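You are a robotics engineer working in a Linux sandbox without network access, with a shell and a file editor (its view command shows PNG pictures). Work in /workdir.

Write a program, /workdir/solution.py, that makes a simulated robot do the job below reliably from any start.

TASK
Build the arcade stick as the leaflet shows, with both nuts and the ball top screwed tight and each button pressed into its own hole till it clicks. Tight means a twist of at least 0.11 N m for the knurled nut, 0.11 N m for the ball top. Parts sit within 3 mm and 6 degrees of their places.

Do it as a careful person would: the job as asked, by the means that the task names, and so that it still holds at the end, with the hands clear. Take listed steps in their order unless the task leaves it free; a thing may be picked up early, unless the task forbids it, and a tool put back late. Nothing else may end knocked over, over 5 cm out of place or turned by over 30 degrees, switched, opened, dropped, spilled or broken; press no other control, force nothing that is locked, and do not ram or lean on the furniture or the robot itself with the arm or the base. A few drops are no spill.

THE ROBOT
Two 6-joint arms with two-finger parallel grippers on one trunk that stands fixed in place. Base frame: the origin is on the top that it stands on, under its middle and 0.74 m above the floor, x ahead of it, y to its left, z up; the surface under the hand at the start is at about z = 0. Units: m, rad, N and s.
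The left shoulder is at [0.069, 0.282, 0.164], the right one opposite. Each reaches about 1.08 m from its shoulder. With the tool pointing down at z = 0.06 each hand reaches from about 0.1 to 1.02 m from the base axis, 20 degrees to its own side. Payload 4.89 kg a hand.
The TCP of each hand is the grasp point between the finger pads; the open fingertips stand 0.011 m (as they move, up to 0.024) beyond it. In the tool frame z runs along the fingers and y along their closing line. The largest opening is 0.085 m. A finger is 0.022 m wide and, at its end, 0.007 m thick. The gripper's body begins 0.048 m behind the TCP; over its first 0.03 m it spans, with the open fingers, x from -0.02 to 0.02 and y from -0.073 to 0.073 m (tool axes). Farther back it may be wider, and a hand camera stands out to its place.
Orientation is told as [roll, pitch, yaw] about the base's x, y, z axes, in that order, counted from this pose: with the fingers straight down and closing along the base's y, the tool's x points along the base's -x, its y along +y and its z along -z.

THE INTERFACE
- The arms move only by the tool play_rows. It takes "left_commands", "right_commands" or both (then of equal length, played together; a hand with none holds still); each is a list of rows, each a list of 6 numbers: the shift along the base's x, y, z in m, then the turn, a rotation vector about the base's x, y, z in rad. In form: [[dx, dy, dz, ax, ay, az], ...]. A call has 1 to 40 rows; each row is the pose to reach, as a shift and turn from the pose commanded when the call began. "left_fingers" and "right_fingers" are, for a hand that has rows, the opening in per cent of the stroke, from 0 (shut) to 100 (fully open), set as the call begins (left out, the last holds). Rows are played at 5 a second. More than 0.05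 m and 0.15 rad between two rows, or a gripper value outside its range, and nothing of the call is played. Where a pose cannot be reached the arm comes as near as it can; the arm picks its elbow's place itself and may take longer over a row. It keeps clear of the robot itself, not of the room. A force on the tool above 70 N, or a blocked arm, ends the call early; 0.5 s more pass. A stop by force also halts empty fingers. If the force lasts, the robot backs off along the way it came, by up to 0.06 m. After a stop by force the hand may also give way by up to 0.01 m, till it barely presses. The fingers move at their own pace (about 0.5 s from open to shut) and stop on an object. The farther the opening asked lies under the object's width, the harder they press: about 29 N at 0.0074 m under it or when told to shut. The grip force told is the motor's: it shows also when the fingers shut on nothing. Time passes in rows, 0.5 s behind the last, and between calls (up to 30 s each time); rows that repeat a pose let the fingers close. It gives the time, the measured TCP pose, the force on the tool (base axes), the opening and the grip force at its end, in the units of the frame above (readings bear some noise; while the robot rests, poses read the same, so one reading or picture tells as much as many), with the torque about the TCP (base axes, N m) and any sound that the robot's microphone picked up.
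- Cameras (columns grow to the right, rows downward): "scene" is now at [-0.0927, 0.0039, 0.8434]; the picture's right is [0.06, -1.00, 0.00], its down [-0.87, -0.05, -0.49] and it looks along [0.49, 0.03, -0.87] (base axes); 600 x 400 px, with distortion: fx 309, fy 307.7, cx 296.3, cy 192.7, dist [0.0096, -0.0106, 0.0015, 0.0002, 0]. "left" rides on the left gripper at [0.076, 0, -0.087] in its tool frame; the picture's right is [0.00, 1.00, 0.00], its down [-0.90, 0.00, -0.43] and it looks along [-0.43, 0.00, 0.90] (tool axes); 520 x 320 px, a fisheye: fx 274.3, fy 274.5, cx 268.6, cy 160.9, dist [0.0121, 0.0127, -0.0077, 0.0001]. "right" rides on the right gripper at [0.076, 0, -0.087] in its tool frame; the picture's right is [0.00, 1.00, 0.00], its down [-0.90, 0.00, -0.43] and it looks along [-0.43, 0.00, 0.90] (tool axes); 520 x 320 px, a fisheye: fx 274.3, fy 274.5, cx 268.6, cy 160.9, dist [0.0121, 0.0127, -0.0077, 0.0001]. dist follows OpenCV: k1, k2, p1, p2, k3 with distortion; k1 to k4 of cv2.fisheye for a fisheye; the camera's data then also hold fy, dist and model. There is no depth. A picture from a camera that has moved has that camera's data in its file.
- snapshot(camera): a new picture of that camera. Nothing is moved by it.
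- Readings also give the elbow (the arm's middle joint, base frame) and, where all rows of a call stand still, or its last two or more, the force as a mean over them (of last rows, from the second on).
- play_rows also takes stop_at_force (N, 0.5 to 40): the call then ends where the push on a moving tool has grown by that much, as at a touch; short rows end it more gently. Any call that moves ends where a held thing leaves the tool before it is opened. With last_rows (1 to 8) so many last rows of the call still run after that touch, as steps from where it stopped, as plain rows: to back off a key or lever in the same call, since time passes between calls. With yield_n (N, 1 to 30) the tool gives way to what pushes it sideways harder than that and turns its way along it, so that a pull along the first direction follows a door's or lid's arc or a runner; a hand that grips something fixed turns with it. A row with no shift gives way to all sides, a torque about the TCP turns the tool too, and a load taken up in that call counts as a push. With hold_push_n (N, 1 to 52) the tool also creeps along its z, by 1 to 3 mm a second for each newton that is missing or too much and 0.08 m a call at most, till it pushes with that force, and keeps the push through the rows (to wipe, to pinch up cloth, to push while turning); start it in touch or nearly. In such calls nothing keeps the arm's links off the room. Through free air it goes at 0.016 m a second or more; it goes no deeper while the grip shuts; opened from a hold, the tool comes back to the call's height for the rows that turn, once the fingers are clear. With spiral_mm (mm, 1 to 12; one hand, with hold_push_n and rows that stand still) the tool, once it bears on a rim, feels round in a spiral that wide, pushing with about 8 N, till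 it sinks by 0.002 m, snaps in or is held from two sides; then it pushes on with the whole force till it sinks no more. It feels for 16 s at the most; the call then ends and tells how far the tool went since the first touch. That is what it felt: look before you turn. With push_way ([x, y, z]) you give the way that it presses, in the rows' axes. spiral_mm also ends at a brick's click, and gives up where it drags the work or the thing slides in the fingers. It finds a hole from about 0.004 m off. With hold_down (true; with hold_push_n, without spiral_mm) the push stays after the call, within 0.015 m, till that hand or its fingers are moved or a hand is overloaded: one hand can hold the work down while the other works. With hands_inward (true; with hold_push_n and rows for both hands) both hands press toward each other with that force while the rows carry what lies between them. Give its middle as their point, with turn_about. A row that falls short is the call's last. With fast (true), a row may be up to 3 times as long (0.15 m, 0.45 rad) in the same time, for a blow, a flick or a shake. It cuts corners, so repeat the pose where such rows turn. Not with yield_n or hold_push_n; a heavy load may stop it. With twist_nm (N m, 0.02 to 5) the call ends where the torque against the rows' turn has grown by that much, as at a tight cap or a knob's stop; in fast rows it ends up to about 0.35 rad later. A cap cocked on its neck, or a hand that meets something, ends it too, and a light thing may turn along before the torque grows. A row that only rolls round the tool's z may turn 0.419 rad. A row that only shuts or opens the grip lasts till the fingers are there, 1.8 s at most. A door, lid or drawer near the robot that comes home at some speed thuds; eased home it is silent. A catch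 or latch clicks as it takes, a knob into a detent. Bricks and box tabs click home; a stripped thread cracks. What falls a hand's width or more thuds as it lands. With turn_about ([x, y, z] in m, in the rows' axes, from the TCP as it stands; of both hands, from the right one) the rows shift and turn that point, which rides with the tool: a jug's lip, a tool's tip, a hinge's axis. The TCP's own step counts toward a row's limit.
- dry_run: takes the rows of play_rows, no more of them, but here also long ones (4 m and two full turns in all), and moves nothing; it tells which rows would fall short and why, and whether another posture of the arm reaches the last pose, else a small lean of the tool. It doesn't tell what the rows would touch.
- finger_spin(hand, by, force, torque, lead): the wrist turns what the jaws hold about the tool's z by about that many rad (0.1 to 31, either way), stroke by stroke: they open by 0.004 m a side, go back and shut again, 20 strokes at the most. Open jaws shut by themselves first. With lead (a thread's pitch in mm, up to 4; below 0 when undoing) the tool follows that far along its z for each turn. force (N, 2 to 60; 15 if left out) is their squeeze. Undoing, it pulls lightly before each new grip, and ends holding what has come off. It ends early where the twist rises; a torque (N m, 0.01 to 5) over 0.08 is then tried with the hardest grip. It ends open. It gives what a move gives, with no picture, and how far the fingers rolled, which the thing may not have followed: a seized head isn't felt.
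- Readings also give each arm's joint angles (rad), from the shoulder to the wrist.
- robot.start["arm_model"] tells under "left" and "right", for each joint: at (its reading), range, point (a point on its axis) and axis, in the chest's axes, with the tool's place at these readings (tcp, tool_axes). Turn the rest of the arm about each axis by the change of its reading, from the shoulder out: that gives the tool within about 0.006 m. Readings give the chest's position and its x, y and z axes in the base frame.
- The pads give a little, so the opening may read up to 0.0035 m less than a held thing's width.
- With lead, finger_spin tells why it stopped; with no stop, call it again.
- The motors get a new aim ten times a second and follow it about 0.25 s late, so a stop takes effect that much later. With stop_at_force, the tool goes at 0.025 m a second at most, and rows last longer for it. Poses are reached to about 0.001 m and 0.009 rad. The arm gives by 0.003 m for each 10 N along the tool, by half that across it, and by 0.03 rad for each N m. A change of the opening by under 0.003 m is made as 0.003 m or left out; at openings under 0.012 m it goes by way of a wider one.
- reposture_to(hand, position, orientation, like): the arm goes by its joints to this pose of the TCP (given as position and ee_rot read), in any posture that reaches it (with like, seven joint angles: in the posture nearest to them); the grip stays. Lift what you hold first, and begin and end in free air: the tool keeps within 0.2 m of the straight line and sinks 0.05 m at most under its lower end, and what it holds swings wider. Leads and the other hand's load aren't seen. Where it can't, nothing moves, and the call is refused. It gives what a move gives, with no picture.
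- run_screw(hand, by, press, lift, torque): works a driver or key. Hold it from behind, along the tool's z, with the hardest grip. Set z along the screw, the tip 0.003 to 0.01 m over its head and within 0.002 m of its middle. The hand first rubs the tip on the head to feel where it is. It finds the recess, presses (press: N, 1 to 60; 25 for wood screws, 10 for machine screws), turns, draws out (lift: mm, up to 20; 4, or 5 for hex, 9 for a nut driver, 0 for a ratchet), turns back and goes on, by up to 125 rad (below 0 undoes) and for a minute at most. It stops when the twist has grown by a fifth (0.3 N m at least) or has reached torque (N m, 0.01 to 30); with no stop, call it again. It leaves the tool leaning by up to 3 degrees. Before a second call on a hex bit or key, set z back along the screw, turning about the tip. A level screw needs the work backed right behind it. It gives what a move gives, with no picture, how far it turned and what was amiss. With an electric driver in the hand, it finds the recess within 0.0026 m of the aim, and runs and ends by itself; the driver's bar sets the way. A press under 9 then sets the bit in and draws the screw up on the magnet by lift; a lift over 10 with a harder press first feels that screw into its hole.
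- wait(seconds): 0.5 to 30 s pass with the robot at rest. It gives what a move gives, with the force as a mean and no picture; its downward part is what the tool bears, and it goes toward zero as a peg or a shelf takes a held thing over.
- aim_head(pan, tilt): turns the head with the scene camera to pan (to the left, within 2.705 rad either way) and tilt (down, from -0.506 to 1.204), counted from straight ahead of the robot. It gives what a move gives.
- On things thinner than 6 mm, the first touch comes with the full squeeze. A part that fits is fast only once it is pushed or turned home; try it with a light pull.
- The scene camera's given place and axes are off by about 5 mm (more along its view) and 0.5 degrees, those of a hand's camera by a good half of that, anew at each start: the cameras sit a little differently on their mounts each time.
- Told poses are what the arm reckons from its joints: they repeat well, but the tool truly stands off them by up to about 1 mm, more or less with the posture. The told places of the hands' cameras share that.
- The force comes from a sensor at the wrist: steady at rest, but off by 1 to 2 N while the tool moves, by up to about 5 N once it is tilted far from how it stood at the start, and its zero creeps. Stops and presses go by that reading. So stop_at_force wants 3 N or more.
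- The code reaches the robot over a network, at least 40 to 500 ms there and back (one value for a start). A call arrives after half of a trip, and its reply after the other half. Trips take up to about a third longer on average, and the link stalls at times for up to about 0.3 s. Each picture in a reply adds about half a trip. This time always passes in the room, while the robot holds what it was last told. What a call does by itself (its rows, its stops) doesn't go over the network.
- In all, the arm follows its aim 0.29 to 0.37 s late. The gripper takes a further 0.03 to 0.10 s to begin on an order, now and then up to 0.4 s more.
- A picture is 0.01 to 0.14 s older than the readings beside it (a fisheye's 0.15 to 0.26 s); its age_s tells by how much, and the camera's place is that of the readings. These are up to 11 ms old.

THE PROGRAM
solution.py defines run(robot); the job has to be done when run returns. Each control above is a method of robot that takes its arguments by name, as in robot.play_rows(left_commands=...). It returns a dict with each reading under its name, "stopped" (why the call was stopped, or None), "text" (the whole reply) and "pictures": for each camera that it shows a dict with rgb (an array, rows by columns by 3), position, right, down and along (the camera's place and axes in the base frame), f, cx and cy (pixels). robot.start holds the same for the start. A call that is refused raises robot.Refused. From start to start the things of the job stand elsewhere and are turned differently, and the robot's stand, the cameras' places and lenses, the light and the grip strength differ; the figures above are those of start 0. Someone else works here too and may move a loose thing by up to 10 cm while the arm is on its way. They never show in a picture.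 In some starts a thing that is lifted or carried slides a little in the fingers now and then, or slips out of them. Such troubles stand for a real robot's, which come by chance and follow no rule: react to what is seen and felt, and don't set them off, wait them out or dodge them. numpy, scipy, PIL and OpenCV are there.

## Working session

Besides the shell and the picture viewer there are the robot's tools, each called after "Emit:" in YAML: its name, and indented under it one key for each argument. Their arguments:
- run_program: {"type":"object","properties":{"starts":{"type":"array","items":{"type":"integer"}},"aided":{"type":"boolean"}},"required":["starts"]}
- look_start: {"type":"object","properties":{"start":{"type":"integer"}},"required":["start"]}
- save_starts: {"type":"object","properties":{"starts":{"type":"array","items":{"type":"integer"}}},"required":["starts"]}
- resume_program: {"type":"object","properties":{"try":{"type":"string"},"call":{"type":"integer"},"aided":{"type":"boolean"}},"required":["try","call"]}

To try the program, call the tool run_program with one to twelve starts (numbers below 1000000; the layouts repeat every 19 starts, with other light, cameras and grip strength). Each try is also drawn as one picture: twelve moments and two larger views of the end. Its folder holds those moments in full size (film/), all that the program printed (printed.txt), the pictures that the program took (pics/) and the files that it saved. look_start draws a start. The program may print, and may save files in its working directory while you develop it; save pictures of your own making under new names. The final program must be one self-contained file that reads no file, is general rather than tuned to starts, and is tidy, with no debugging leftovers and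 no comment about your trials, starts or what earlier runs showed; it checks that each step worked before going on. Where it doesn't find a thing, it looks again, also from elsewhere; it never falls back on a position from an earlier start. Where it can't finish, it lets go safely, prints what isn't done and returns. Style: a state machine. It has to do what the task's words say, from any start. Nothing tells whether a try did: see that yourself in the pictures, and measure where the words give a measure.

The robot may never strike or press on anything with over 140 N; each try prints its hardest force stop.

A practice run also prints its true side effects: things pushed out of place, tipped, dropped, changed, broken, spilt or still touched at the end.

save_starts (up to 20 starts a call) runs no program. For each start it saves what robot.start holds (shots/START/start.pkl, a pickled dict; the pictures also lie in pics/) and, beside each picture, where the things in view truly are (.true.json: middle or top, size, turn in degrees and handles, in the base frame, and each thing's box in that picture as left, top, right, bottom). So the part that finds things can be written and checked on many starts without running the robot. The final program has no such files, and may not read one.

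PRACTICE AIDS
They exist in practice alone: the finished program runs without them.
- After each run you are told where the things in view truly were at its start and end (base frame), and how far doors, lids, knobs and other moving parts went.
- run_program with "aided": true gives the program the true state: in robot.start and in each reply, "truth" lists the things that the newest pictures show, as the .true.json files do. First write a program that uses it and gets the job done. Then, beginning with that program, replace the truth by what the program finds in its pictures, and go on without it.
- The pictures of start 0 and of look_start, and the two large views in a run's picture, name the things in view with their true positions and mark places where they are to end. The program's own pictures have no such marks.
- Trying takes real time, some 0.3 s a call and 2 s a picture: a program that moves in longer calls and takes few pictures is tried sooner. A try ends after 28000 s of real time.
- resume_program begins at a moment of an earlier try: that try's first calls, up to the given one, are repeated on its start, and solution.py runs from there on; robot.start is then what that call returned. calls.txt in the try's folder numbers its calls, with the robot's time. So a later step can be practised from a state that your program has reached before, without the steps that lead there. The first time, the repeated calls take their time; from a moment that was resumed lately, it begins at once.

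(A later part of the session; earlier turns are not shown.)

```bash
cd /workdir && cat dev/s2_parts.py
```

```text
# ---------------------------------------------------------------- parts and how they look

Sighting = namedtuple("Sighting", "kind middle axes score")

# Per colour: the mix of red, green and blue in which its edges are sought, and its hues (degrees).
COLOURS = {"red": ((1, -0.5, -0.5), (-14, 9)), "orange": ((1, -0.2, -0.8), (11, 32)),
           "yellow": ((0.5, 0.5, -1), (36, 64)), "brass": ((0.6, 0.4, -1), (28, 64)),
           "green": ((-0.7, 1, -0.3), (105, 158)), "teal": ((-1, 0.5, 0.5), (163, 198)),
           "blue": ((-0.6, -0.4, 1), (208, 245)), "white": ((0.2, 0.2, 0.6), None),
           "black": ((-0.33, -0.33, -0.33), None), "grey": ((0.33, 0.33, 0.33), None)}


def tint(rgb, colour):
    """How much each pixel is of this colour: 0 to 1 for a hue, a logarithm for black and white."""
    mix, hues = COLOURS[colour]
    if hues is None:
        return np.sign(mix[0]) * np.log(rgb @ np.abs(mix) + 15)
    hue, saturation, value = cv2.split(cv2.cvtColor(rgb, cv2.COLOR_RGB2HSV))
    within = (hues[1] - hues[0]) / 2 - np.abs(wrap(hue - sum(hues) / 2, 360))
    return np.clip(within / 4 + 0.5, 0, 1) * np.clip((saturation * value / (value + 12) - 0.28) / 0.15, 0, 1)


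def loop_outline(view, points, order, keep=True, count=48):
    """Evenly spread points of a closed line, with their outward normals in the picture."""
    pixels, following = view.pixels(points), np.roll(order, -1)
    sides = pixels[following] - pixels[order]
    lengths = np.linalg.norm(sides, axis=1) * keep + 1e-9
    marks = (np.arange(count) + 0.5) / count * lengths.sum()
    side = np.searchsorted(lengths.cumsum(), marks)
    share = ((lengths.cumsum()[side] - marks) / lengths[side])[:, None]
    normals = unit(sides[side, ::-1] * [1, -1])
    normals *= np.sign(((pixels[order[side]] - pixels.mean(0)) * normals).sum())
    return points[order[side]] * share + points[following[side]] * (1 - share), normals


def rectangle(half_x, half_y, z):
    """Points along a rectangle, and for each whether the side that begins there is clear of the corners."""
    corners = np.array([[half_x, half_y, z], [-half_x, half_y, z], [-half_x, -half_y, z], [half_x, -half_y, z]])
    points = np.vstack([np.linspace(a + 0.006 * unit(b - a), b - 0.006 * unit(b - a), 16)
                        for a, b in zip(corners, np.roll(corners, -1, 0))])
    return points, np.arange(64) % 16 < 15


class Round:
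    """A kind of round part. In mm: its cylinders (radius, from, to) over its foot, its width between the
    pads, the level at which they hold it, how far the fingertips reach past that, and the radius of a bore
    that shows dark. `tilts` are those, in degrees, at which it rests when it has toppled."""

    span = 0.014

    def __init__(self, name, colour, steps, width, level, reach, tilts=(), bore=0):
        steps = np.array(steps) * MM
        self.name, self.colour, self.tilts, self.bore = name, colour, np.radians(tilts), bore * MM
        self.radius, self.foot = steps[:, 0].max(), steps[:, 2].max() / 2
        self.width, self.level, self.reach = width * MM, level * MM - self.foot, reach * MM
        self.points = np.vstack([circle(step[0], z - self.foot) for step in steps for z in step[1:]])
        self.steps = np.arange(len(self.points)) // 80
        self.blocks = [self.points]

    def rest(self, axis):
        """How high the middle lies over the floor."""
        return -(self.points @ upright_axes(axis)[2]).min()

    def outline(self, view, middle, axes):
        """Points on the edges that the view should show, their normals and the sense of each edge."""
        points = middle + self.points @ axes.T
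        order = cv2.convexHull(view.pixels(points).astype(np.float32), returnPoints=False)[:, 0]
        loops = [loop_outline(view, points, order, self.steps[order] == self.steps[np.roll(order, -1)])]
        facing = unit(view.eye - middle) @ axes[:, 2]
        if self.bore and abs(facing) > 0.5:
            mouth = circle(self.bore, math.copysign(self.foot, facing))
            loops.append(loop_outline(view, middle + mouth @ axes.T, np.arange(40), count=20))
        points, normals = (np.vstack(part) for part in zip(*loops))
        return points, normals, np.where(np.arange(len(points)) < 48, 1.0, -1.0)


class Ball(Round):
    """The ball top; it stands on a small flat around its threaded hole."""

    def __init__(self):
        super().__init__("ball top", "red", [(17.3, 0, 30.4)], 34.2, 15.2, 10)
        self.points = np.vstack([circle(self.radius * math.cos(a), self.radius * math.sin(a))
                                 for a in np.linspace(-1.5, 1.5, 21)])
        self.steps, self.blocks = np.zeros(len(self.points)), [self.points]

    def rest(self, axis):
        return self.foot if axis[2] > 0.9 else 17 * MM


class Lever:
    """The lever unit; its middle is that of its plate's top, and the plate's holes lie along its y."""

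    name, colour, half = "lever unit", "grey", np.array([0.028, 0.050])
    span, radius, foot, tip, width, level, reach = 0.045, 0.030, 0.032, 0.0415, 0.0088, 0.015, 0.012
    points = np.vstack([rectangle(*half, 0.0)[0], rectangle(0.022, 0.022, -foot)[0]])
    blocks, tilts = [points, circle(0.0045, tip)], ()

    def rest(self, axis):
        return self.foot

    def outline(self, view, middle, axes):
        points, keep = rectangle(*self.half, 0.0)
        loops = [loop_outline(view, middle + points @ axes.T, np.arange(64), keep)]
        for reach in (-STUD_REACH, STUD_REACH):
            points = middle + (circle(3 * MM, 0.0) + [0.0, reach, 0.0]) @ axes.T
            loops.append(loop_outline(view, points, np.arange(40), count=12))
        return (*(np.vstack(part) for part in zip(*loops)), np.r_[np.zeros(48), -np.ones(24)])


class Tray:
    """The tray, seen by the inner edge of its dark rim; its long side lies along its y."""

    colour, half, floor, rim, rim_width = "grey", np.array([0.150, 0.360]), 0.0052, 0.0115, 0.0045
    pedestal = np.array([0.010, 0.300, 0.017])
    pegs = ((0.010, 0.300, 0.011, 0.017), (0.010, 0.300, 0.006, 0.022),
            (-0.070, 0.305, 0.004, 0.018), (0.094, 0.300, 0.007, 0.018))

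    def outline(self, view, middle, axes):
        inner = self.half - self.rim_width
        points, keep = rectangle(*inner, self.floor)
        eye = (view.eye - middle) @ axes
        points[((np.abs(points[:, :2]) >= inner) & (eye[:2] / points[:, :2] > 1)).any(1), 2] = self.rim
        points, normals = loop_outline(view, middle + points @ axes.T, np.arange(64), keep, 160)
        return points, normals, np.ones(160)


class Pads:
    """The wide open fingertips as their own hand's camera sees them: three edges of each, from the TCP."""

    colour = "black"
    edges = np.array([[(-9.6, 43.5, -10.2), (-9.6, 47.5, -10.2)], [(-6, 42.4, -10.2), (6, 42.4, -10.2)],
                      [(10.6, 42.6, -3), (10.6, 42.6, 12)]]) * MM

    def outline(self, view, middle, axes):
        lines = []
        for side, ends in itertools.product((1, -1), self.edges):
            points = middle + (np.linspace(*ends, 8) * [1, side, 1]) @ axes.T
            pixels = view.pixels(points) - view.pixels(middle + axes @ [0.0, side * 43 * MM, -3 * MM])
            normal = unit(pixels[-1] - pixels[0])[::-1] * [1, -1]
            lines.append((points, np.tile(normal * np.sign(pixels[0] @ normal), (8, 1))))
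        return (*(np.vstack(part) for part in zip(*lines)), np.ones(48))


TRAY, LEVER, BALL, PADS = Tray(), Lever(), Ball(), Pads()
NUT = Round("knurled nut", "brass", [(4.7, 0, 5), (7.5, 5, 12.3)], 15.8, 8.5, 5.5, (55, 90, 180), 2.1)
COVER = Round("shaft cover", "black", [(6.1, 0, 30.4)], 12.7, 22, 5, (90,))
WASHER = Round("dust washer", "black", [(18.8, 0, 2)], 37.7, 1, 4.5)
BUTTONS = {name: Round(f"{name} button", name, [(13.5, 0, 20.3), (16.6, 20.3, 22.2), (12.4, 22.2, 26)],
                       33.1, 21, 4, (81, 180)) for name in HOLES if name != "start"}
BUTTONS["start"] = Round("start button", "black", [(10.8, 0, 20.2), (13.5, 20.2, 22.2), (9.5, 22.2, 26)],
                         27.1, 21, 4, (82, 180))


def freedom(shift, twist=(0, 0, 0), axes=np.eye(3)):
    """The moves that a fit may make: rows of shift (mm) and twist (degrees) along the given axes."""
    moves = np.kron(np.eye(2), axes.T) * np.r_[np.array(shift) * MM, np.radians(twist)][:, None]
    return moves[moves.any(1)]


def find_edges(view, colour, pixels, normals, signs, span):
    """How far along each normal the edge lies and how clear it is. Sign 0 takes an edge of either sense."""
    offsets = np.arange(-span - 3.5, span + 3.6, 0.5)
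    along = normals[:, ::-1] * [0.6, -0.6]
    lines = pixels[:, None] + offsets[None, :, None] * normals[:, None]
    rgb = sum(sample(view.rgb, lines + k * along[:, None]) for k in (-1, 0, 1)) / 3
    profile = rgb @ np.array(COLOURS[colour][0])
    fall = profile[:, :-4] - profile[:, 4:]
    fall = np.where(signs[:, None] == 0, 2.5 * np.abs(fall), signs[:, None] * fall)
    best = 5 + np.argmax(fall[:, 5:-5] * (1 - 0.4 * (offsets[7:-7] / span) ** 2), 1)
    rows = np.arange(len(best))
    inner, before, peak, after, outer = (fall[rows, best + k] for k in (-5, -1, 0, 1, 5))
    fine = np.clip(0.25 * (before - after) / np.minimum(before - 2 * peak + after, -1e-6), -0.5, 0.5)
    contrast = (peak - np.maximum(inner + outer, 0) / 2) / (rgb[rows, best + 2].max(1) + 20)
    return offsets[best + 2] + fine, np.clip((contrast - 0.04) / 0.10, 0, 1)


def fit(kind, views, middle, axes, moves, spans=(5, 3, 2, 2)):
    """Moves a part's outline onto the edges in the views. The score is the share of it that agrees."""
    total = np.zeros(len(moves))
    for span in spans:
        slopes, misses, weights, shown = [], [], [], []
        for view in views:
            points, normals, signs = kind.outline(view, middle, axes)
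            pixels = view.pixels(points)
            miss, clear = find_edges(view, kind.colour, pixels, normals, signs, span)
            slope = ((view.pixels(points[:, None] + 1e-5 * np.eye(3)) - pixels[:, None]) * normals[:, None]).sum(2) / 1e-5
            slopes.append(np.hstack([slope, np.cross(points - middle, slope)]) @ moves.T)
            shown.append(view.shows(pixels))
            misses.append(miss)
            weights.append(clear * shown[-1])
        slopes, misses, weights, shown = (np.concatenate(part) for part in (slopes, misses, weights, shown))
        step = np.zeros(len(moves))
        for _ in range(5):
            pull = slopes.T * weights / (1 + ((misses - slopes @ step) / (0.3 * span)) ** 2)
            step = np.linalg.solve(pull @ slopes + np.eye(len(moves)), pull @ misses - total)
        total += step
        middle, axes = middle + (step @ moves)[:3], turn((step @ moves)[3:]) @ axes
    agreeing = weights * np.exp(-((misses - slopes @ step) / 0.9) ** 2)
    return Sighting(kind, middle, axes, agreeing.sum() / max(shown.sum(), 0.7 * len(shown)))


def centred_mount(pictures, mount, attitude):
    """The camera's mounting error, amended so that the fingers are seen to close on the hand's axis."""
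    told, view = View(pictures[-1]), View(pictures[-1], mount)
    view.rgb = np.max([picture["rgb"] for picture in pictures], axis=0).astype(np.float32)
    pads = fit(PADS, [view], told.eye - attitude @ CAMERA_AT, attitude, freedom((3, 3, 3)), (6, 4, 2, 2))
    aside = (pads.middle - told.eye) @ told.axes[:, 0]
    return mount - np.eye(6)[0] * aside * (pads.score > 0.4 and abs(aside) < 1.5 * MM)


def blobs(image, sigma):
    """The strength of round bright spots of about this size (pixels); ridges and edges give none."""
    smooth = cv2.GaussianBlur(image.astype(np.float32), (0, 0), sigma)
    xx, yy, xy = (cv2.Sobel(smooth, cv2.CV_32F, *order) / 4 for order in ((2, 0), (0, 2), (1, 1)))
    return -sigma ** 2 * ((xx + yy) / 2 + np.hypot((xx - yy) / 2, xy))


def peaks(image, reach, least, count):
    """Rows and columns of the highest local maxima."""
    rows, columns = np.nonzero((image > least) & (image >= cv2.dilate(image, np.ones((2 * reach + 1,) * 2))))
    best = np.argsort(-image[rows, columns])[:count]
    return list(zip(rows[best], columns[best]))


def search_tray(view):
    """The tray's pose in a far view, by the dark line of its rim."""
    step = 3 * MM
    flat, points, _ = view.plan_view(view.grey(), [0.4, 0.0, TRAY.rim], (0.45, 0.7), step)
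    lines = np.minimum(cv2.morphologyEx(np.log(flat + 15), cv2.MORPH_BLACKHAT, np.ones((7, 7))), 0.5)
    best = (-1.0, None, None)
    for yaw in np.radians(np.arange(-15, 15.1, 1.0)):
        corners = (TRAY.half - TRAY.rim_width / 2) * [[1, 1], [-1, 1], [-1, -1], [1, -1]] @ yawed(yaw)[:2, :2].T
        pattern = np.zeros((171, 281), np.float32)
        cv2.polylines(pattern, [(corners[:, ::-1] / step + [140, 85]).round().astype(np.int32)], True, 1.0)
        score = cv2.matchTemplate(cv2.blur(lines, (2, 2), anchor=(0, 0)), pattern / pattern.sum(), cv2.TM_CCORR)
        row, column = np.unravel_index(score.argmax(), score.shape)
        if score[row, column] > best[0]:
            best = (score[row, column], at_height(points[row + 85, column + 140], 0.0), yawed(yaw))
    return fit(TRAY, [view], best[1], best[2], freedom((5, 5, 0), (0, 0, 2)), (2, 2))


def ball_hole(view, middle):
    """The direction from the ball's middle to its threaded hole, if this view shows it, and how clearly."""
    toward = unit(view.eye - middle)
    grid = np.arange(-40, 41) * math.radians(2.0)
    turns = np.stack(np.broadcast_arrays(grid[:, None], grid[None, :], 0.0), -1).reshape(-1, 3)
    frames = upright_axes(toward) @ turn(turns[np.linalg.norm(turns, axis=1) < 1.2])

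    def redness(radius):
        ring = unit(circle(radius, 17 * MM, 12))
        pixels = view.pixels(middle + 17 * MM * np.einsum("kij,nj->kni", frames, ring))
        rgb = sample(view.rgb, pixels)
        return np.log(rgb[..., 0] + 8), tint(rgb, "red") * view.shows(pixels)

    around, red = redness(5 * MM)
    inner = np.hstack([redness(1 * MM)[0], redness(2.2 * MM)[0]])
    depth = (np.percentile(around, 25, axis=1) - inner.mean(1)) * (red.mean(1) > 0.6)
    best = depth > depth.max() - 0.1 * abs(depth.max()) - 1e-9
    best &= angle_between(frames[:, :, 2], frames[depth.argmax(), :, 2]) < 0.2
    return unit(frames[best, :, 2].mean(0)), float(depth.max())
```

```bash
cd /workdir && cat dev/s3_room.py dev/s4_arm.py
```

```text
# ---------------------------------------------------------------- the workplace

CELL = 2 * MM
CORNER = np.array([-0.10, -0.80])
CELLS = np.stack(np.broadcast_arrays(CORNER[0] + CELL * np.arange(480)[:, None],
                                     CORNER[1] + CELL * np.arange(800)[None, :], 0.0), -1)

# Measured from the tray's middle: what bounds the bench, and the leaflet that leans on the back wall.
BENCH_HALF, BACK_WALL = 0.59, 0.35
LEAFLET_FOOT, LEAFLET_HALF, LEAFLET_SLOPE, LEAFLET_TOP = 0.155, 0.215, 1.98, 0.27
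# Where the axes of the arm's links may go, clear of the rack on the left and of the sill on the right.
LINK_LEFT, LINK_RIGHT, LINK_AHEAD, LINK_RADIUS = 0.525, -0.51, 0.28, 0.065


def height_at(relief, points):
    cells = np.clip(np.round((points[..., :2] - CORNER) / CELL).astype(int), 0, np.array(relief.shape) - 1)
    return relief[cells[..., 0], cells[..., 1]]


def built_up(relief, blocks):
    """The relief with upright blocks on it, each as wide and as high as its points."""
    layer = np.zeros_like(relief)
    for points in sorted(blocks, key=lambda points: points[:, 2].max()):
        corners = cv2.convexHull(((points[:, 1::-1] - CORNER[::-1]) / CELL * 16).astype(np.int32))
        cv2.fillConvexPoly(layer, corners, float(points[:, 2].max()), shift=4)
    return np.maximum(relief, layer)


def widened(relief, margin):
    size = 2 * round(margin / CELL) + 1
    return cv2.dilate(relief, cv2.getStructuringElement(cv2.MORPH_ELLIPSE, (size, size)))


def blocks_of(sighting):
    return [sighting.middle + block @ sighting.axes.T for block in sighting.kind.blocks]


def apart(first, second):
    return float(np.linalg.norm((first - second)[:2]))


class Room:
    """What is known of the bench: the tray, the case with what is on it, the cloth and the loose parts."""

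    def __init__(self, tray, case, bases):
        self.case, self.bases = case, bases
        self.fitted, self.filled, self.loose = [], set(), []
        self.mislaid = None
        self.cloth = np.zeros(CELLS.shape[:2], np.uint8)
        self.set_tray(tray)

    def set_tray(self, tray):
        self.tray = tray
        x, y = np.moveaxis(((CELLS - tray.middle) @ tray.axes)[..., :2], -1, 0)
        within = np.minimum(TRAY.half[0] - np.abs(x), TRAY.half[1] - np.abs(y))
        self.floor = np.where(within > 0, TRAY.floor, 0.0).astype(np.float32)
        ground = np.where((within > 0) & (within < TRAY.rim_width), TRAY.rim, self.floor)
        x, y = np.moveaxis((CELLS - tray.middle)[..., :2], -1, 0)
        leaflet = np.clip((x - LEAFLET_FOOT) * LEAFLET_SLOPE + 0.02, 0, LEAFLET_TOP)
        ground = np.where((np.abs(y) < LEAFLET_HALF) & (x > LEAFLET_FOOT), leaflet, ground)
        ground = np.where((np.abs(y) > BENCH_HALF) | (x > BACK_WALL), 2.0, ground)
        posts = [tray.middle + tray.axes @ [px, py, 0.0] + circle(radius, top) for px, py, radius, top in TRAY.pegs]
        posts += [at_height(base, 0.0) + circle(0.078, 0.22) for base in self.bases] + [circle(0.05, 0.22)]
        self.ground = built_up(ground.astype(np.float32), posts)

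    def on_case(self, local):
        """A point given over the panel, in the case's axes."""
        return placed(self.case, local[:2], local[2])

    def fixed_relief(self):
        """The height everywhere of all but the loose things."""
        blocks = [placed(self.case, CASE_HALF * [[1, 1], [-1, 1], [-1, -1], [1, -1]])]
        blocks += [self.on_case([*(WELL + [0, reach]), 0]) + circle(2 * MM, STUD_HEIGHT)
                   for reach in (-STUD_REACH, STUD_REACH)]
        for kind, local in self.fitted:
            blocks += blocks_of(Sighting(kind, self.on_case(local), yawed(self.case[3]), 1.0))
        return built_up(self.ground, blocks)

    def relief(self, without=None):
        """The height everywhere of everything, but for what was seen where the sighting `without` is."""
        folds = cv2.distanceTransform(self.cloth, cv2.DIST_L2, 3) * CELL
        relief = np.maximum(self.fixed_relief(), np.minimum(0.055, folds + 0.006 * self.cloth))
        others = [seen for seen in self.loose if seen.score > 0.45
                  and (without is None or apart(seen.middle, without.middle) > without.kind.span)]
        return built_up(relief, [block for seen in others for block in blocks_of(seen)])

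    def overreach(self, links):
        """How far the arm's links lie beyond the space that is free for them."""
        if links is None:
            return 1.0
        local = links[1:] - self.tray.middle
        x, y, z = local.T
        slope = unit(np.array([1.0, 0.0, LEAFLET_SLOPE]))
        up = np.clip((local - [LEAFLET_FOOT, 0, 0]) @ slope, 0, LEAFLET_TOP / slope[2])
        nearest = up[:, None] * slope + np.column_stack([x * 0 + LEAFLET_FOOT, y.clip(-LEAFLET_HALF, LEAFLET_HALF), z * 0])
        return max(0.0, y.max() - LINK_LEFT, LINK_RIGHT - y.min(), x.max() - LINK_AHEAD, 0.09 - z.min(),
                   LINK_RADIUS - np.linalg.norm(local - nearest, axis=1).min())

    def over_case(self, point):
        return bool((np.abs(localised(self.case, point)) < CASE_HALF).all())

    def hole_at(self, point):
        """The name of the empty hole under this point, if there is one."""
        return next((name for name in HOLES if name not in self.filled
                     and np.linalg.norm(localised(self.case, point) - hole(name)) < 0.007), None)

    def supports(self, kind, point):
        """The heights of what a part at this point may rest on."""
        if self.over_case(point):
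            sunk = [PANEL_Z - 0.019] if kind in BUTTONS.values() and self.hole_at(point) else []
            return [PANEL_Z, PANEL_Z + (-0.022 if kind is LEVER else 0.0025)] + sunk
        heights = [float(height_at(self.floor, point))]
        if kind is WASHER and apart(point, self.tray.middle + self.tray.axes @ TRAY.pedestal) < 0.02:
            return [TRAY.pedestal[2]] + heights
        near = height_at(self.ground, point + circle(0.004, 0.0))
        return heights + [TRAY.rim] * bool(np.isclose(near, TRAY.rim).any())

    # -- looking

    def recognise(self, kind, views, guess, thorough):
        """The best fit among the ways in which the part may rest about here."""
        sight = unit(guess.middle - views[-1].eye)
        ways = [guess.axes if kind in (LEVER, BALL) else np.eye(3)]
        for tilt in kind.tilts if thorough else ():
            ways += [leaning(yaw, tilt) for yaw in np.radians(np.arange(0, 360, 30 if tilt < 3 else 360))]
        fits = []
        for floor, axes in itertools.product(self.supports(kind, guess.middle), ways):
            middle = guess.middle + sight * (floor + kind.rest(axes[:, 2]) - guess.middle[2]) / sight[2]
            turning = kind is LEVER or abs(axes[2, 2]) < 0.9 and kind is not BALL
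            moves = freedom((5, 5, 2 * (kind is BALL and len(views) > 1)), (0, 0, 10 * turning))
            seen = fit(kind, views, middle, axes, moves, (7, 4, 2, 2))
            fits.append((seen.score + 0.06 * (axes[2, 2] > 0.9), len(fits), seen))
        return max(fits)[2]

    def identify(self, lead, views, kinds):
        """The part as near views show it, or None if they show nothing or another of these kinds."""
        guess = self.recognise(lead.kind, views[-1:], lead, False)
        rivals = [self.recognise(kind, views, start, True) for kind in set(kinds) if kind.colour == lead.kind.colour
                  for start in (lead, guess)]
        seen = max(rivals, key=lambda seen: seen.score)
        if seen.score < 0.55 and lead.kind is self.mislaid and len(lead.kind.tilts):
            for yaw, tilt in itertools.product(np.radians(np.arange(0, 360, 45)), np.radians([30, 65, 115, 150])):
                propped = fit(lead.kind, views, seen.middle, leaning(yaw, tilt), freedom((5, 5, 5), (15, 15, 15)), (7, 4, 3, 2, 2))
                rivals.append(propped._replace(score=propped.score - 0.1))
            seen = max(rivals, key=lambda seen: seen.score)
        return seen if seen.kind is lead.kind and seen.score > 0.38 and any(has_colour(view, seen) for view in views) else None

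    def on_spot(self, view, kind, seat, most):
        """The part if the view shows it at its seat or up to `most` over it, else None."""
        moves = freedom((1, 1, 0), (0, 0, 1)) if kind is LEVER else freedom((0.4, 0.4, 3))
        fits = [fit(kind, [view], seat + rise * UP, yawed(self.case[3]), moves, (4, 3, 2))
                for rise in np.arange(0, most + MM, 3.2 * MM)]
        fits = [seen for seen in fits if apart(seen.middle, seat) < 2 * MM and seen.middle[2] > seat[2] - 5 * MM
                and seen.score > 0.45 and has_colour(view, seen)]
        return max(fits, key=lambda seen: seen.score - 3 * (seen.middle[2] - seat[2]), default=None)

    def notice(self, view, kinds):
        """Notes the parts of these kinds that the view shows, and where the cloth lies."""
        middle = view.eye + np.clip(view.on_plane(view.centre, 0.0) - view.eye, -0.2, 0.2)
        flat, _, pixels = view.plan_view(view.rgb, at_height(middle, 0.02), (0.3, 0.3), 1.5 * MM)
        fixed = self.fixed_relief()

        def open_spots(kind, strength, least, count, rise):
            """The strongest spots, at this height over the bench or, for a mislaid part, over the case."""
            spots = []
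            for peak in peaks(strength * view.shows(pixels), 6, least, 80):
                high = view.on_plane(pixels[peak], PANEL_Z + rise)
                spots.append(high if kind is self.mislaid and self.over_case(high)
                             else view.on_plane(pixels[peak], TRAY.floor + rise))
            return [spot for spot in spots if self.is_open(view, kind, spot, fixed)][:count]

        self.loose = [self.seen_again(view, old) if self.is_open(view, old.kind, old.middle, fixed) else old
                      for old in self.loose]
        self.loose = [seen for seen in self.loose if seen.score > 0.3]
        for kind in sorted(set(kinds) - {LEVER}, key=lambda kind: kind.name):
            strength = blobs(tint(flat, kind.colour), min(kind.radius, 0.014) * 0.7 / (1.5 * MM))
            for spot in open_spots(kind, strength, 0.035, 10 if kind is self.mislaid else 5, max(kind.foot, 0.008)):
                guess = Sighting(kind, spot, np.eye(3), 0.0)
                seen = self.recognise(kind, [view], guess, False)
                self.note(view, seen if seen.score > 0.65 else self.recognise(kind, [view], guess, True), fixed)
        if LEVER in kinds:
            holes = open_spots(LEVER, blobs(tint(flat, "black"), 1.5), 0.06, 25, LEVER.foot)
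            for first, second in itertools.combinations(holes, 2):
                if abs(np.linalg.norm(first - second) - 2 * STUD_REACH) < 0.005:
                    axes = yawed(math.atan2(*(first - second)[1::-1]) + math.pi / 2)
                    guess = Sighting(LEVER, (first + second) / 2, axes, 0.0)
                    self.note(view, self.recognise(LEVER, [view], guess, False), fixed)
        self.note_cloth(view)

    def seen_again(self, view, old):
        """The sighting, weighed with what this view shows there."""
        if view.shows(view.pixels(old.middle + old.kind.points[::7] @ old.axes.T)).mean() < 0.8:
            return old
        new = fit(old.kind, [view], old.middle, old.axes, freedom((3, 3, 0), (0, 0, 3)), (5, 3, 2))
        score = new.score * has_colour(view, new)
        return (new if score > 0.6 else old)._replace(score=(old.score + score) / 2)

    def is_open(self, view, kind, point, fixed):
        """Whether such a part may lie at this point, and the view reaches it past all that is fixed."""
        if self.over_case(point):
            behind = view.on_plane(view.pixels(point), PANEL_Z)
            if kind is not self.mislaid or kind.colour == "black" and self.hole_at(behind):
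                return False
            point = at_height(point, max(point[2], PANEL_Z))
        sight = point + (view.eye - point) * np.linspace(0, 0.8, 30)[:, None]
        return bool(np.linalg.norm(view.eye - point) < 0.45 and point[0] > CORNER[0]
                    and (height_at(fixed, sight) < sight[:, 2] + 0.004).all())

    def note(self, view, seen, fixed):
        """Keeps a fair sighting, unless as good a one is known there."""
        same = [old for old in self.loose if old.kind is seen.kind and apart(old.middle, seen.middle) < 0.014]
        least = 0.4 if seen.axes[2, 2] > 0.9 or seen.kind is self.mislaid else 0.5
        if (seen.score > max([least] + [old.score + 0.2 for old in same]) and has_colour(view, seen)
                and self.is_open(view, seen.kind, seen.middle, fixed)):
            self.forget(seen.middle, seen.kind)
            self.loose.append(seen._replace(score=0.9 * seen.score))

    def forget(self, point, kind=None):
        self.loose = [old for old in self.loose if apart(old.middle, point) >= 0.014 or kind not in (None, old.kind)]

    def note_cloth(self, view):
        pixels = view.pixels(CELLS + 0.008 * UP)
        rgb = sample(view.rgb, pixels)
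        steep = np.linalg.norm(CELLS[..., :2] - view.eye[:2], axis=-1) < 0.8 * view.eye[2]
        shown = steep & view.shows(pixels) & (tint(rgb, "red") < 0.5)
        self.cloth[shown] = tint(rgb, "teal")[shown] > 0.3
        self.cloth = cv2.morphologyEx(self.cloth, cv2.MORPH_OPEN, np.ones((3, 3)))

    def leads(self, kind):
        """The sightings of this kind, the most trustworthy first."""
        def trust(seen):
            rivals = [old.score for old in self.loose if apart(old.middle, seen.middle) < 0.014]
            return 2 * seen.score - max(rivals)

        return sorted((seen for seen in self.loose if seen.kind is kind), key=trust, reverse=True)


def shows_colour(view, colour, point):
    """Whether a button of this colour fills the hole under the point."""
    rgb = sample(view.rgb, view.pixels(point + circle(0.007, 0.0)))
    if colour == "white":
        return bool(np.median(rgb.min(1)) > 0.4 * np.percentile(view.rgb.min(2), 85))
    return bool(tint(rgb[None], colour).mean() > 0.5)


def has_colour(view, seen):
    """Whether the inside of the outline has the part's colour."""
    if seen.kind is LEVER:
        return True
    points, _, _ = seen.kind.outline(view, seen.middle, seen.axes)
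    pixels = view.pixels(points[:48])
    rings = pixels.mean(0) + (pixels - pixels.mean(0)) * np.array([0.45, 0.6, 0.75, 1.35])[:, None, None]
    rgb = sample(view.rgb, rings)
    shade = tint(rgb, seen.kind.colour)
    if COLOURS[seen.kind.colour][1]:
        return shade[:3].mean() > 0.5
    colourful = np.median(np.ptp(rgb[:3], axis=-1) / (rgb[:3].max(-1) + 20))
    return colourful < 0.2 and np.mean(np.median(shade[:3], axis=0) > shade[3] + 0.12) > 0.55


# ---------------------------------------------------------------- an arm

UPPER_ARM, FOREARM, WRIST_OFFSET, WRIST_LINK, HAND_LENGTH = 0.425, 0.392, 0.134, 0.100, 0.242
ROLL_LIMIT = 2.9
HAND_SPHERES = np.array([(0, 0, 130, 55), (-80, 0, 95, 40), (0, 45, 55, 35), (0, -45, 55, 35),
                         (0, 40, 0, 22), (0, -40, 0, 22), (0, 0, -10, 22)]) * MM


class Arm:
    """One arm, with the pose that it was last told, its camera's measured mounting, and the `bias` by which
    its readings differ from the place that is given for its camera."""

    def __init__(self, job, hand):
        self.job, self.hand, self.side = job, hand, SIDE[hand]
        self.shoulder = np.array(job.reply["chest position"]) + job.reply["arm_model"][hand]["point"][0]
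        self.mount, self.bias, self.held, self.bumps = None, np.zeros(3), None, []
        self.sync()

    def read(self, name):
        return np.array(self.job.reply[f"{self.hand}_{name}"], float)

    @property
    def position(self):
        return self.read("position") + self.bias

    @property
    def attitude(self):
        return Rotation.from_euler("xyz", self.read("ee_rot")).as_matrix()

    @property
    def width(self):
        return float(self.read("width"))

    def sync(self, share=1.0):
        """Moves the reckoned commanded pose toward the measured one."""
        if share == 1.0:
            self.aim, self.aim_attitude = self.position, self.attitude
        else:
            self.aim = self.aim + share * (self.position - self.aim)
            self.aim_attitude = turn(share * turn_vector(self.attitude @ self.aim_attitude.T)) @ self.aim_attitude

    # -- kinematics

    def wrist_frame(self, position, back):
        """The wrist's middle, the arm's plane and the axis from which the hand's roll is counted."""
        wrist = position + HAND_LENGTH * back
        out = (wrist - self.shoulder)[:2]
        pan = math.atan2(out[1], out[0]) + self.side * math.asin(min(1.0, WRIST_OFFSET / np.linalg.norm(out)))
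        return wrist, pan, unit(np.cross(heading(pan + math.pi / 2), back))

    def roll(self, position, attitude):
        zero = self.wrist_frame(position, attitude[:, 2])[2]
        return math.atan2(np.cross(zero, attitude[:, 0]) @ attitude[:, 2], zero @ attitude[:, 0])

    def rolled(self, position, back, roll):
        ahead = turn(back * roll) @ self.wrist_frame(position, back)[2]
        return np.stack([ahead, np.cross(back, ahead), back], 1)

    def links(self, position, attitude):
        """Points along the forearm and the wrist, or None where the arm cannot take the pose."""
        wrist, pan, zero = self.wrist_frame(position, attitude[:, 2])
        across = heading(pan + math.pi / 2)
        knuckle = wrist - WRIST_LINK * zero
        reach, rise = (knuckle - self.shoulder) @ heading(pan), knuckle[2] - self.shoulder[2]
        span = math.hypot(reach, rise)
        if (not 0.14 < span < 0.80 or abs(attitude[:, 2] @ across) > 0.93
                or apart(wrist, self.shoulder) < 0.235):
            return None
        lift = math.atan2(rise, reach) + math.acos((UPPER_ARM ** 2 + span ** 2 - FOREARM ** 2) / (2 * UPPER_ARM * span))
        elbow = self.shoulder + UPPER_ARM * (math.cos(lift) * heading(pan) + math.sin(lift) * UP)
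        end = knuckle + self.side * WRIST_OFFSET * across
        return np.vstack([np.linspace(elbow, end, 5), (end + knuckle) / 2, knuckle, wrist, wrist - 0.06 * attitude[:, 2]])

    def spheres(self, position, attitude):
        """The middles and the radii of spheres that roughly fill the arm and the hand."""
        links = self.links(position, attitude)
        links = np.empty((0, 3)) if links is None else links
        return (np.vstack([links, position + HAND_SPHERES[:, :3] @ attitude.T]),
                np.r_[np.full(len(links), LINK_RADIUS), HAND_SPHERES[:, 3]])

    def line(self, position, attitude, step=0.04, start=None):
        """Poses along a straight line; the hand rolls the way that keeps its wrist in range."""
        first, first_attitude = start or (self.aim, self.aim_attitude)
        rolls = self.roll(first, first_attitude), self.roll(position, attitude)
        count = max(1, math.ceil(np.linalg.norm(position - first) / step))
        if np.linalg.norm(turn_vector(attitude @ first_attitude.T)) < 0.03 and abs(rolls[1] - rolls[0]) < 2.0:
            return [(first + (position - first) * k / count, attitude) for k in range(1, count + 1)]
        while True:
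            poses = [(first, first_attitude)]
            for share in np.arange(1, count + 1) / count:
                place = first + (position - first) * share
                back = unit(first_attitude[:, 2] * (1 - share) + attitude[:, 2] * share)
                poses.append((place, self.rolled(place, back, rolls[0] * (1 - share) + rolls[1] * share)))
            most = max(np.linalg.norm(turn_vector(b[1] @ a[1].T)) for a, b in zip(poses, poses[1:]))
            if most < 0.14 or count > 120:
                return poses[1:]
            count = max(count + 1, math.ceil(count * most / 0.135))

    # -- moves

    def rows(self, poses):
        """The poses as shifts and turns from the commanded one, the turns growing on past a half turn."""
        rows, last = [], np.zeros(3)
        for position, attitude in poses:
            twist = turn_vector(attitude @ self.aim_attitude.T)
            last = min(twist, twist - 2 * math.pi * unit(twist), key=lambda v: np.linalg.norm(v - last))
            rows.append([float(v) for v in (*(position - self.aim), *last)])
        return rows

    def can(self, poses, onward=()):
        poses = poses[::-1][::math.ceil(len(poses) / 14)][::-1] + list(onward)
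        try:
            reply = self.job.robot.dry_run(**{f"{self.hand}_commands": self.rows(poses)})
        except self.job.robot.Refused:
            return False
        return "fall short" not in reply["text"]

    def play(self, poses, opening=None, **options):
        if opening is not None:
            options[f"{self.hand}_fingers"] = float(np.clip(100 * opening / STROKE, 0, 100))
        self.job.call("play_rows", **{f"{self.hand}_commands": self.rows(poses)}, **options)
        self.aim, self.aim_attitude = poses[-1]

    def follow(self, poses, opening=None, rest=1):
        """Moves through free air, and checks that the hand arrives."""
        start, poses = (self.aim, self.aim_attitude), poses + poses[-1:] * rest
        size = math.ceil(len(poses) / math.ceil(len(poses) / 22))
        for first in range(0, len(poses), size):
            self.play(poses[first:first + size], opening)
            stopped, miss = self.job.reply["stopped"], self.miss((self.aim, self.aim_attitude))
            if stopped or miss > 5:
                self.sync()
                if stopped and "held thing" not in stopped:
                    self.back_off([start] + poses[:first + size])
                raise Trouble(f"the {self.hand} arm stopped short ({stopped})")
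        self.sync(1.0 if miss > 1 else 0.3)

    def miss(self, pose):
        """How far the hand is from the pose, in units of its usual precision."""
        return max(np.linalg.norm(self.position - pose[0]) / MM,
                   np.linalg.norm(turn_vector(self.attitude @ pose[1].T)) / 0.008)

    def back_off(self, poses):
        """Notes where the wrist met something, and goes back a little along the way."""
        self.bumps.append(self.position + HAND_LENGTH * self.attitude[:, 2])
        earlier = poses[:1 + int(np.argmin([self.miss(pose) for pose in poses]))]
        self.play(self.line(*next((pose for pose in earlier[::-1] if self.miss(pose) > 40), poses[0]), 0.02))
        self.sync()

    def has_lost_hold(self):
        return self.held is not None and self.width < 0.6 * self.held.kind.width

    def move(self, position=None, attitude=None, opening=None, step=0.04, rest=1):
        position = self.aim if position is None else np.asarray(position, float)
        attitude = self.aim_attitude if attitude is None else attitude
        self.follow(self.line(position, attitude, step), opening, rest)

    def settle(self, position, attitude):
        """Goes to a near pose, and makes up for what is missing there."""
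        self.move(position, attitude, step=0.02, rest=2)
        for _ in range(2):
            if apart(self.position, position) > 0.3 * MM:
                self.sync()
                self.move(position, attitude)

    def touch(self, position, force, step=2 * MM, gentle=0.0):
        """Goes straight toward the position, the last `gentle` m slowly; tells whether it ended at a touch."""
        near = (position + gentle * unit(self.aim - position), self.aim_attitude)
        poses = self.line(*near, step) + self.line(position, self.aim_attitude, 1.3 * MM, near)
        for first in range(0, len(poses), 40):
            self.play(poses[first:first + 40], stop_at_force=force)
            if self.job.reply["stopped"]:
                self.sync()
                if self.has_lost_hold():
                    raise Trouble(f"the {self.held.kind.name} left the fingers")
                return True
        if np.linalg.norm(self.position - position) > 4 * MM:
            self.sync()
            raise Trouble(f"the {self.hand} arm stopped short")
        return False

    def reach_in(self, position):
        """Goes straight to a position among other things, where it should touch none of them."""
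        if self.touch(position, 8, 4 * MM, gentle=0.010):
            self.bumps.append(position + HAND_LENGTH * self.aim_attitude[:, 2])
            raise Trouble(f"something is in the {self.hand} hand's way")

    def feel_around(self):
        """Lets a part that bears on a rim feel its way in."""
        self.play([(self.aim, self.aim_attitude)] * 5, hold_push_n=5, spiral_mm=2)
        self.sync()

    def set_fingers(self, opening):
        self.play([(self.aim, self.aim_attitude)] * 4, opening)

    # -- what the hand holds and sees

    def to_base(self, seen):
        return seen._replace(middle=self.position + self.attitude @ seen.middle, axes=self.attitude @ seen.axes)

    def to_hand(self, seen):
        return seen._replace(middle=(seen.middle - self.position) @ self.attitude, axes=self.attitude.T @ seen.axes)

    def points(self, opening=None):
        """Points on the hand and on what it holds, in its own axes."""
        return np.vstack([hand_points(opening or self.width), *(blocks_of(self.held) if self.held else [])])

    def look(self, past_load=True):
        self.job.call("snapshot", camera=self.hand)
        return self.view(past_load)

    def load_seen(self):
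        """The held part, in the hand's axes, as the last picture shows it."""
        held, moves = self.to_base(self.held), freedom((5, 0, 0), axes=self.attitude)
        return self.to_hand(fit(held.kind, [self.view(False)], held.middle, held.axes, moves, (14, 8, 4, 2, 2)))

    def view(self, past_load=True):
        """The last picture, without the fingers and, if so asked, without what they hold."""
        view = View(self.job.pictures[self.hand], self.mount)
        for side in (1, -1):
            view.mask(self.position + finger_points(self.width, side) @ self.attitude.T)
        if self.held and past_load:
            view.mask(blocks_of(self.to_base(self.held))[0])
        return view
```

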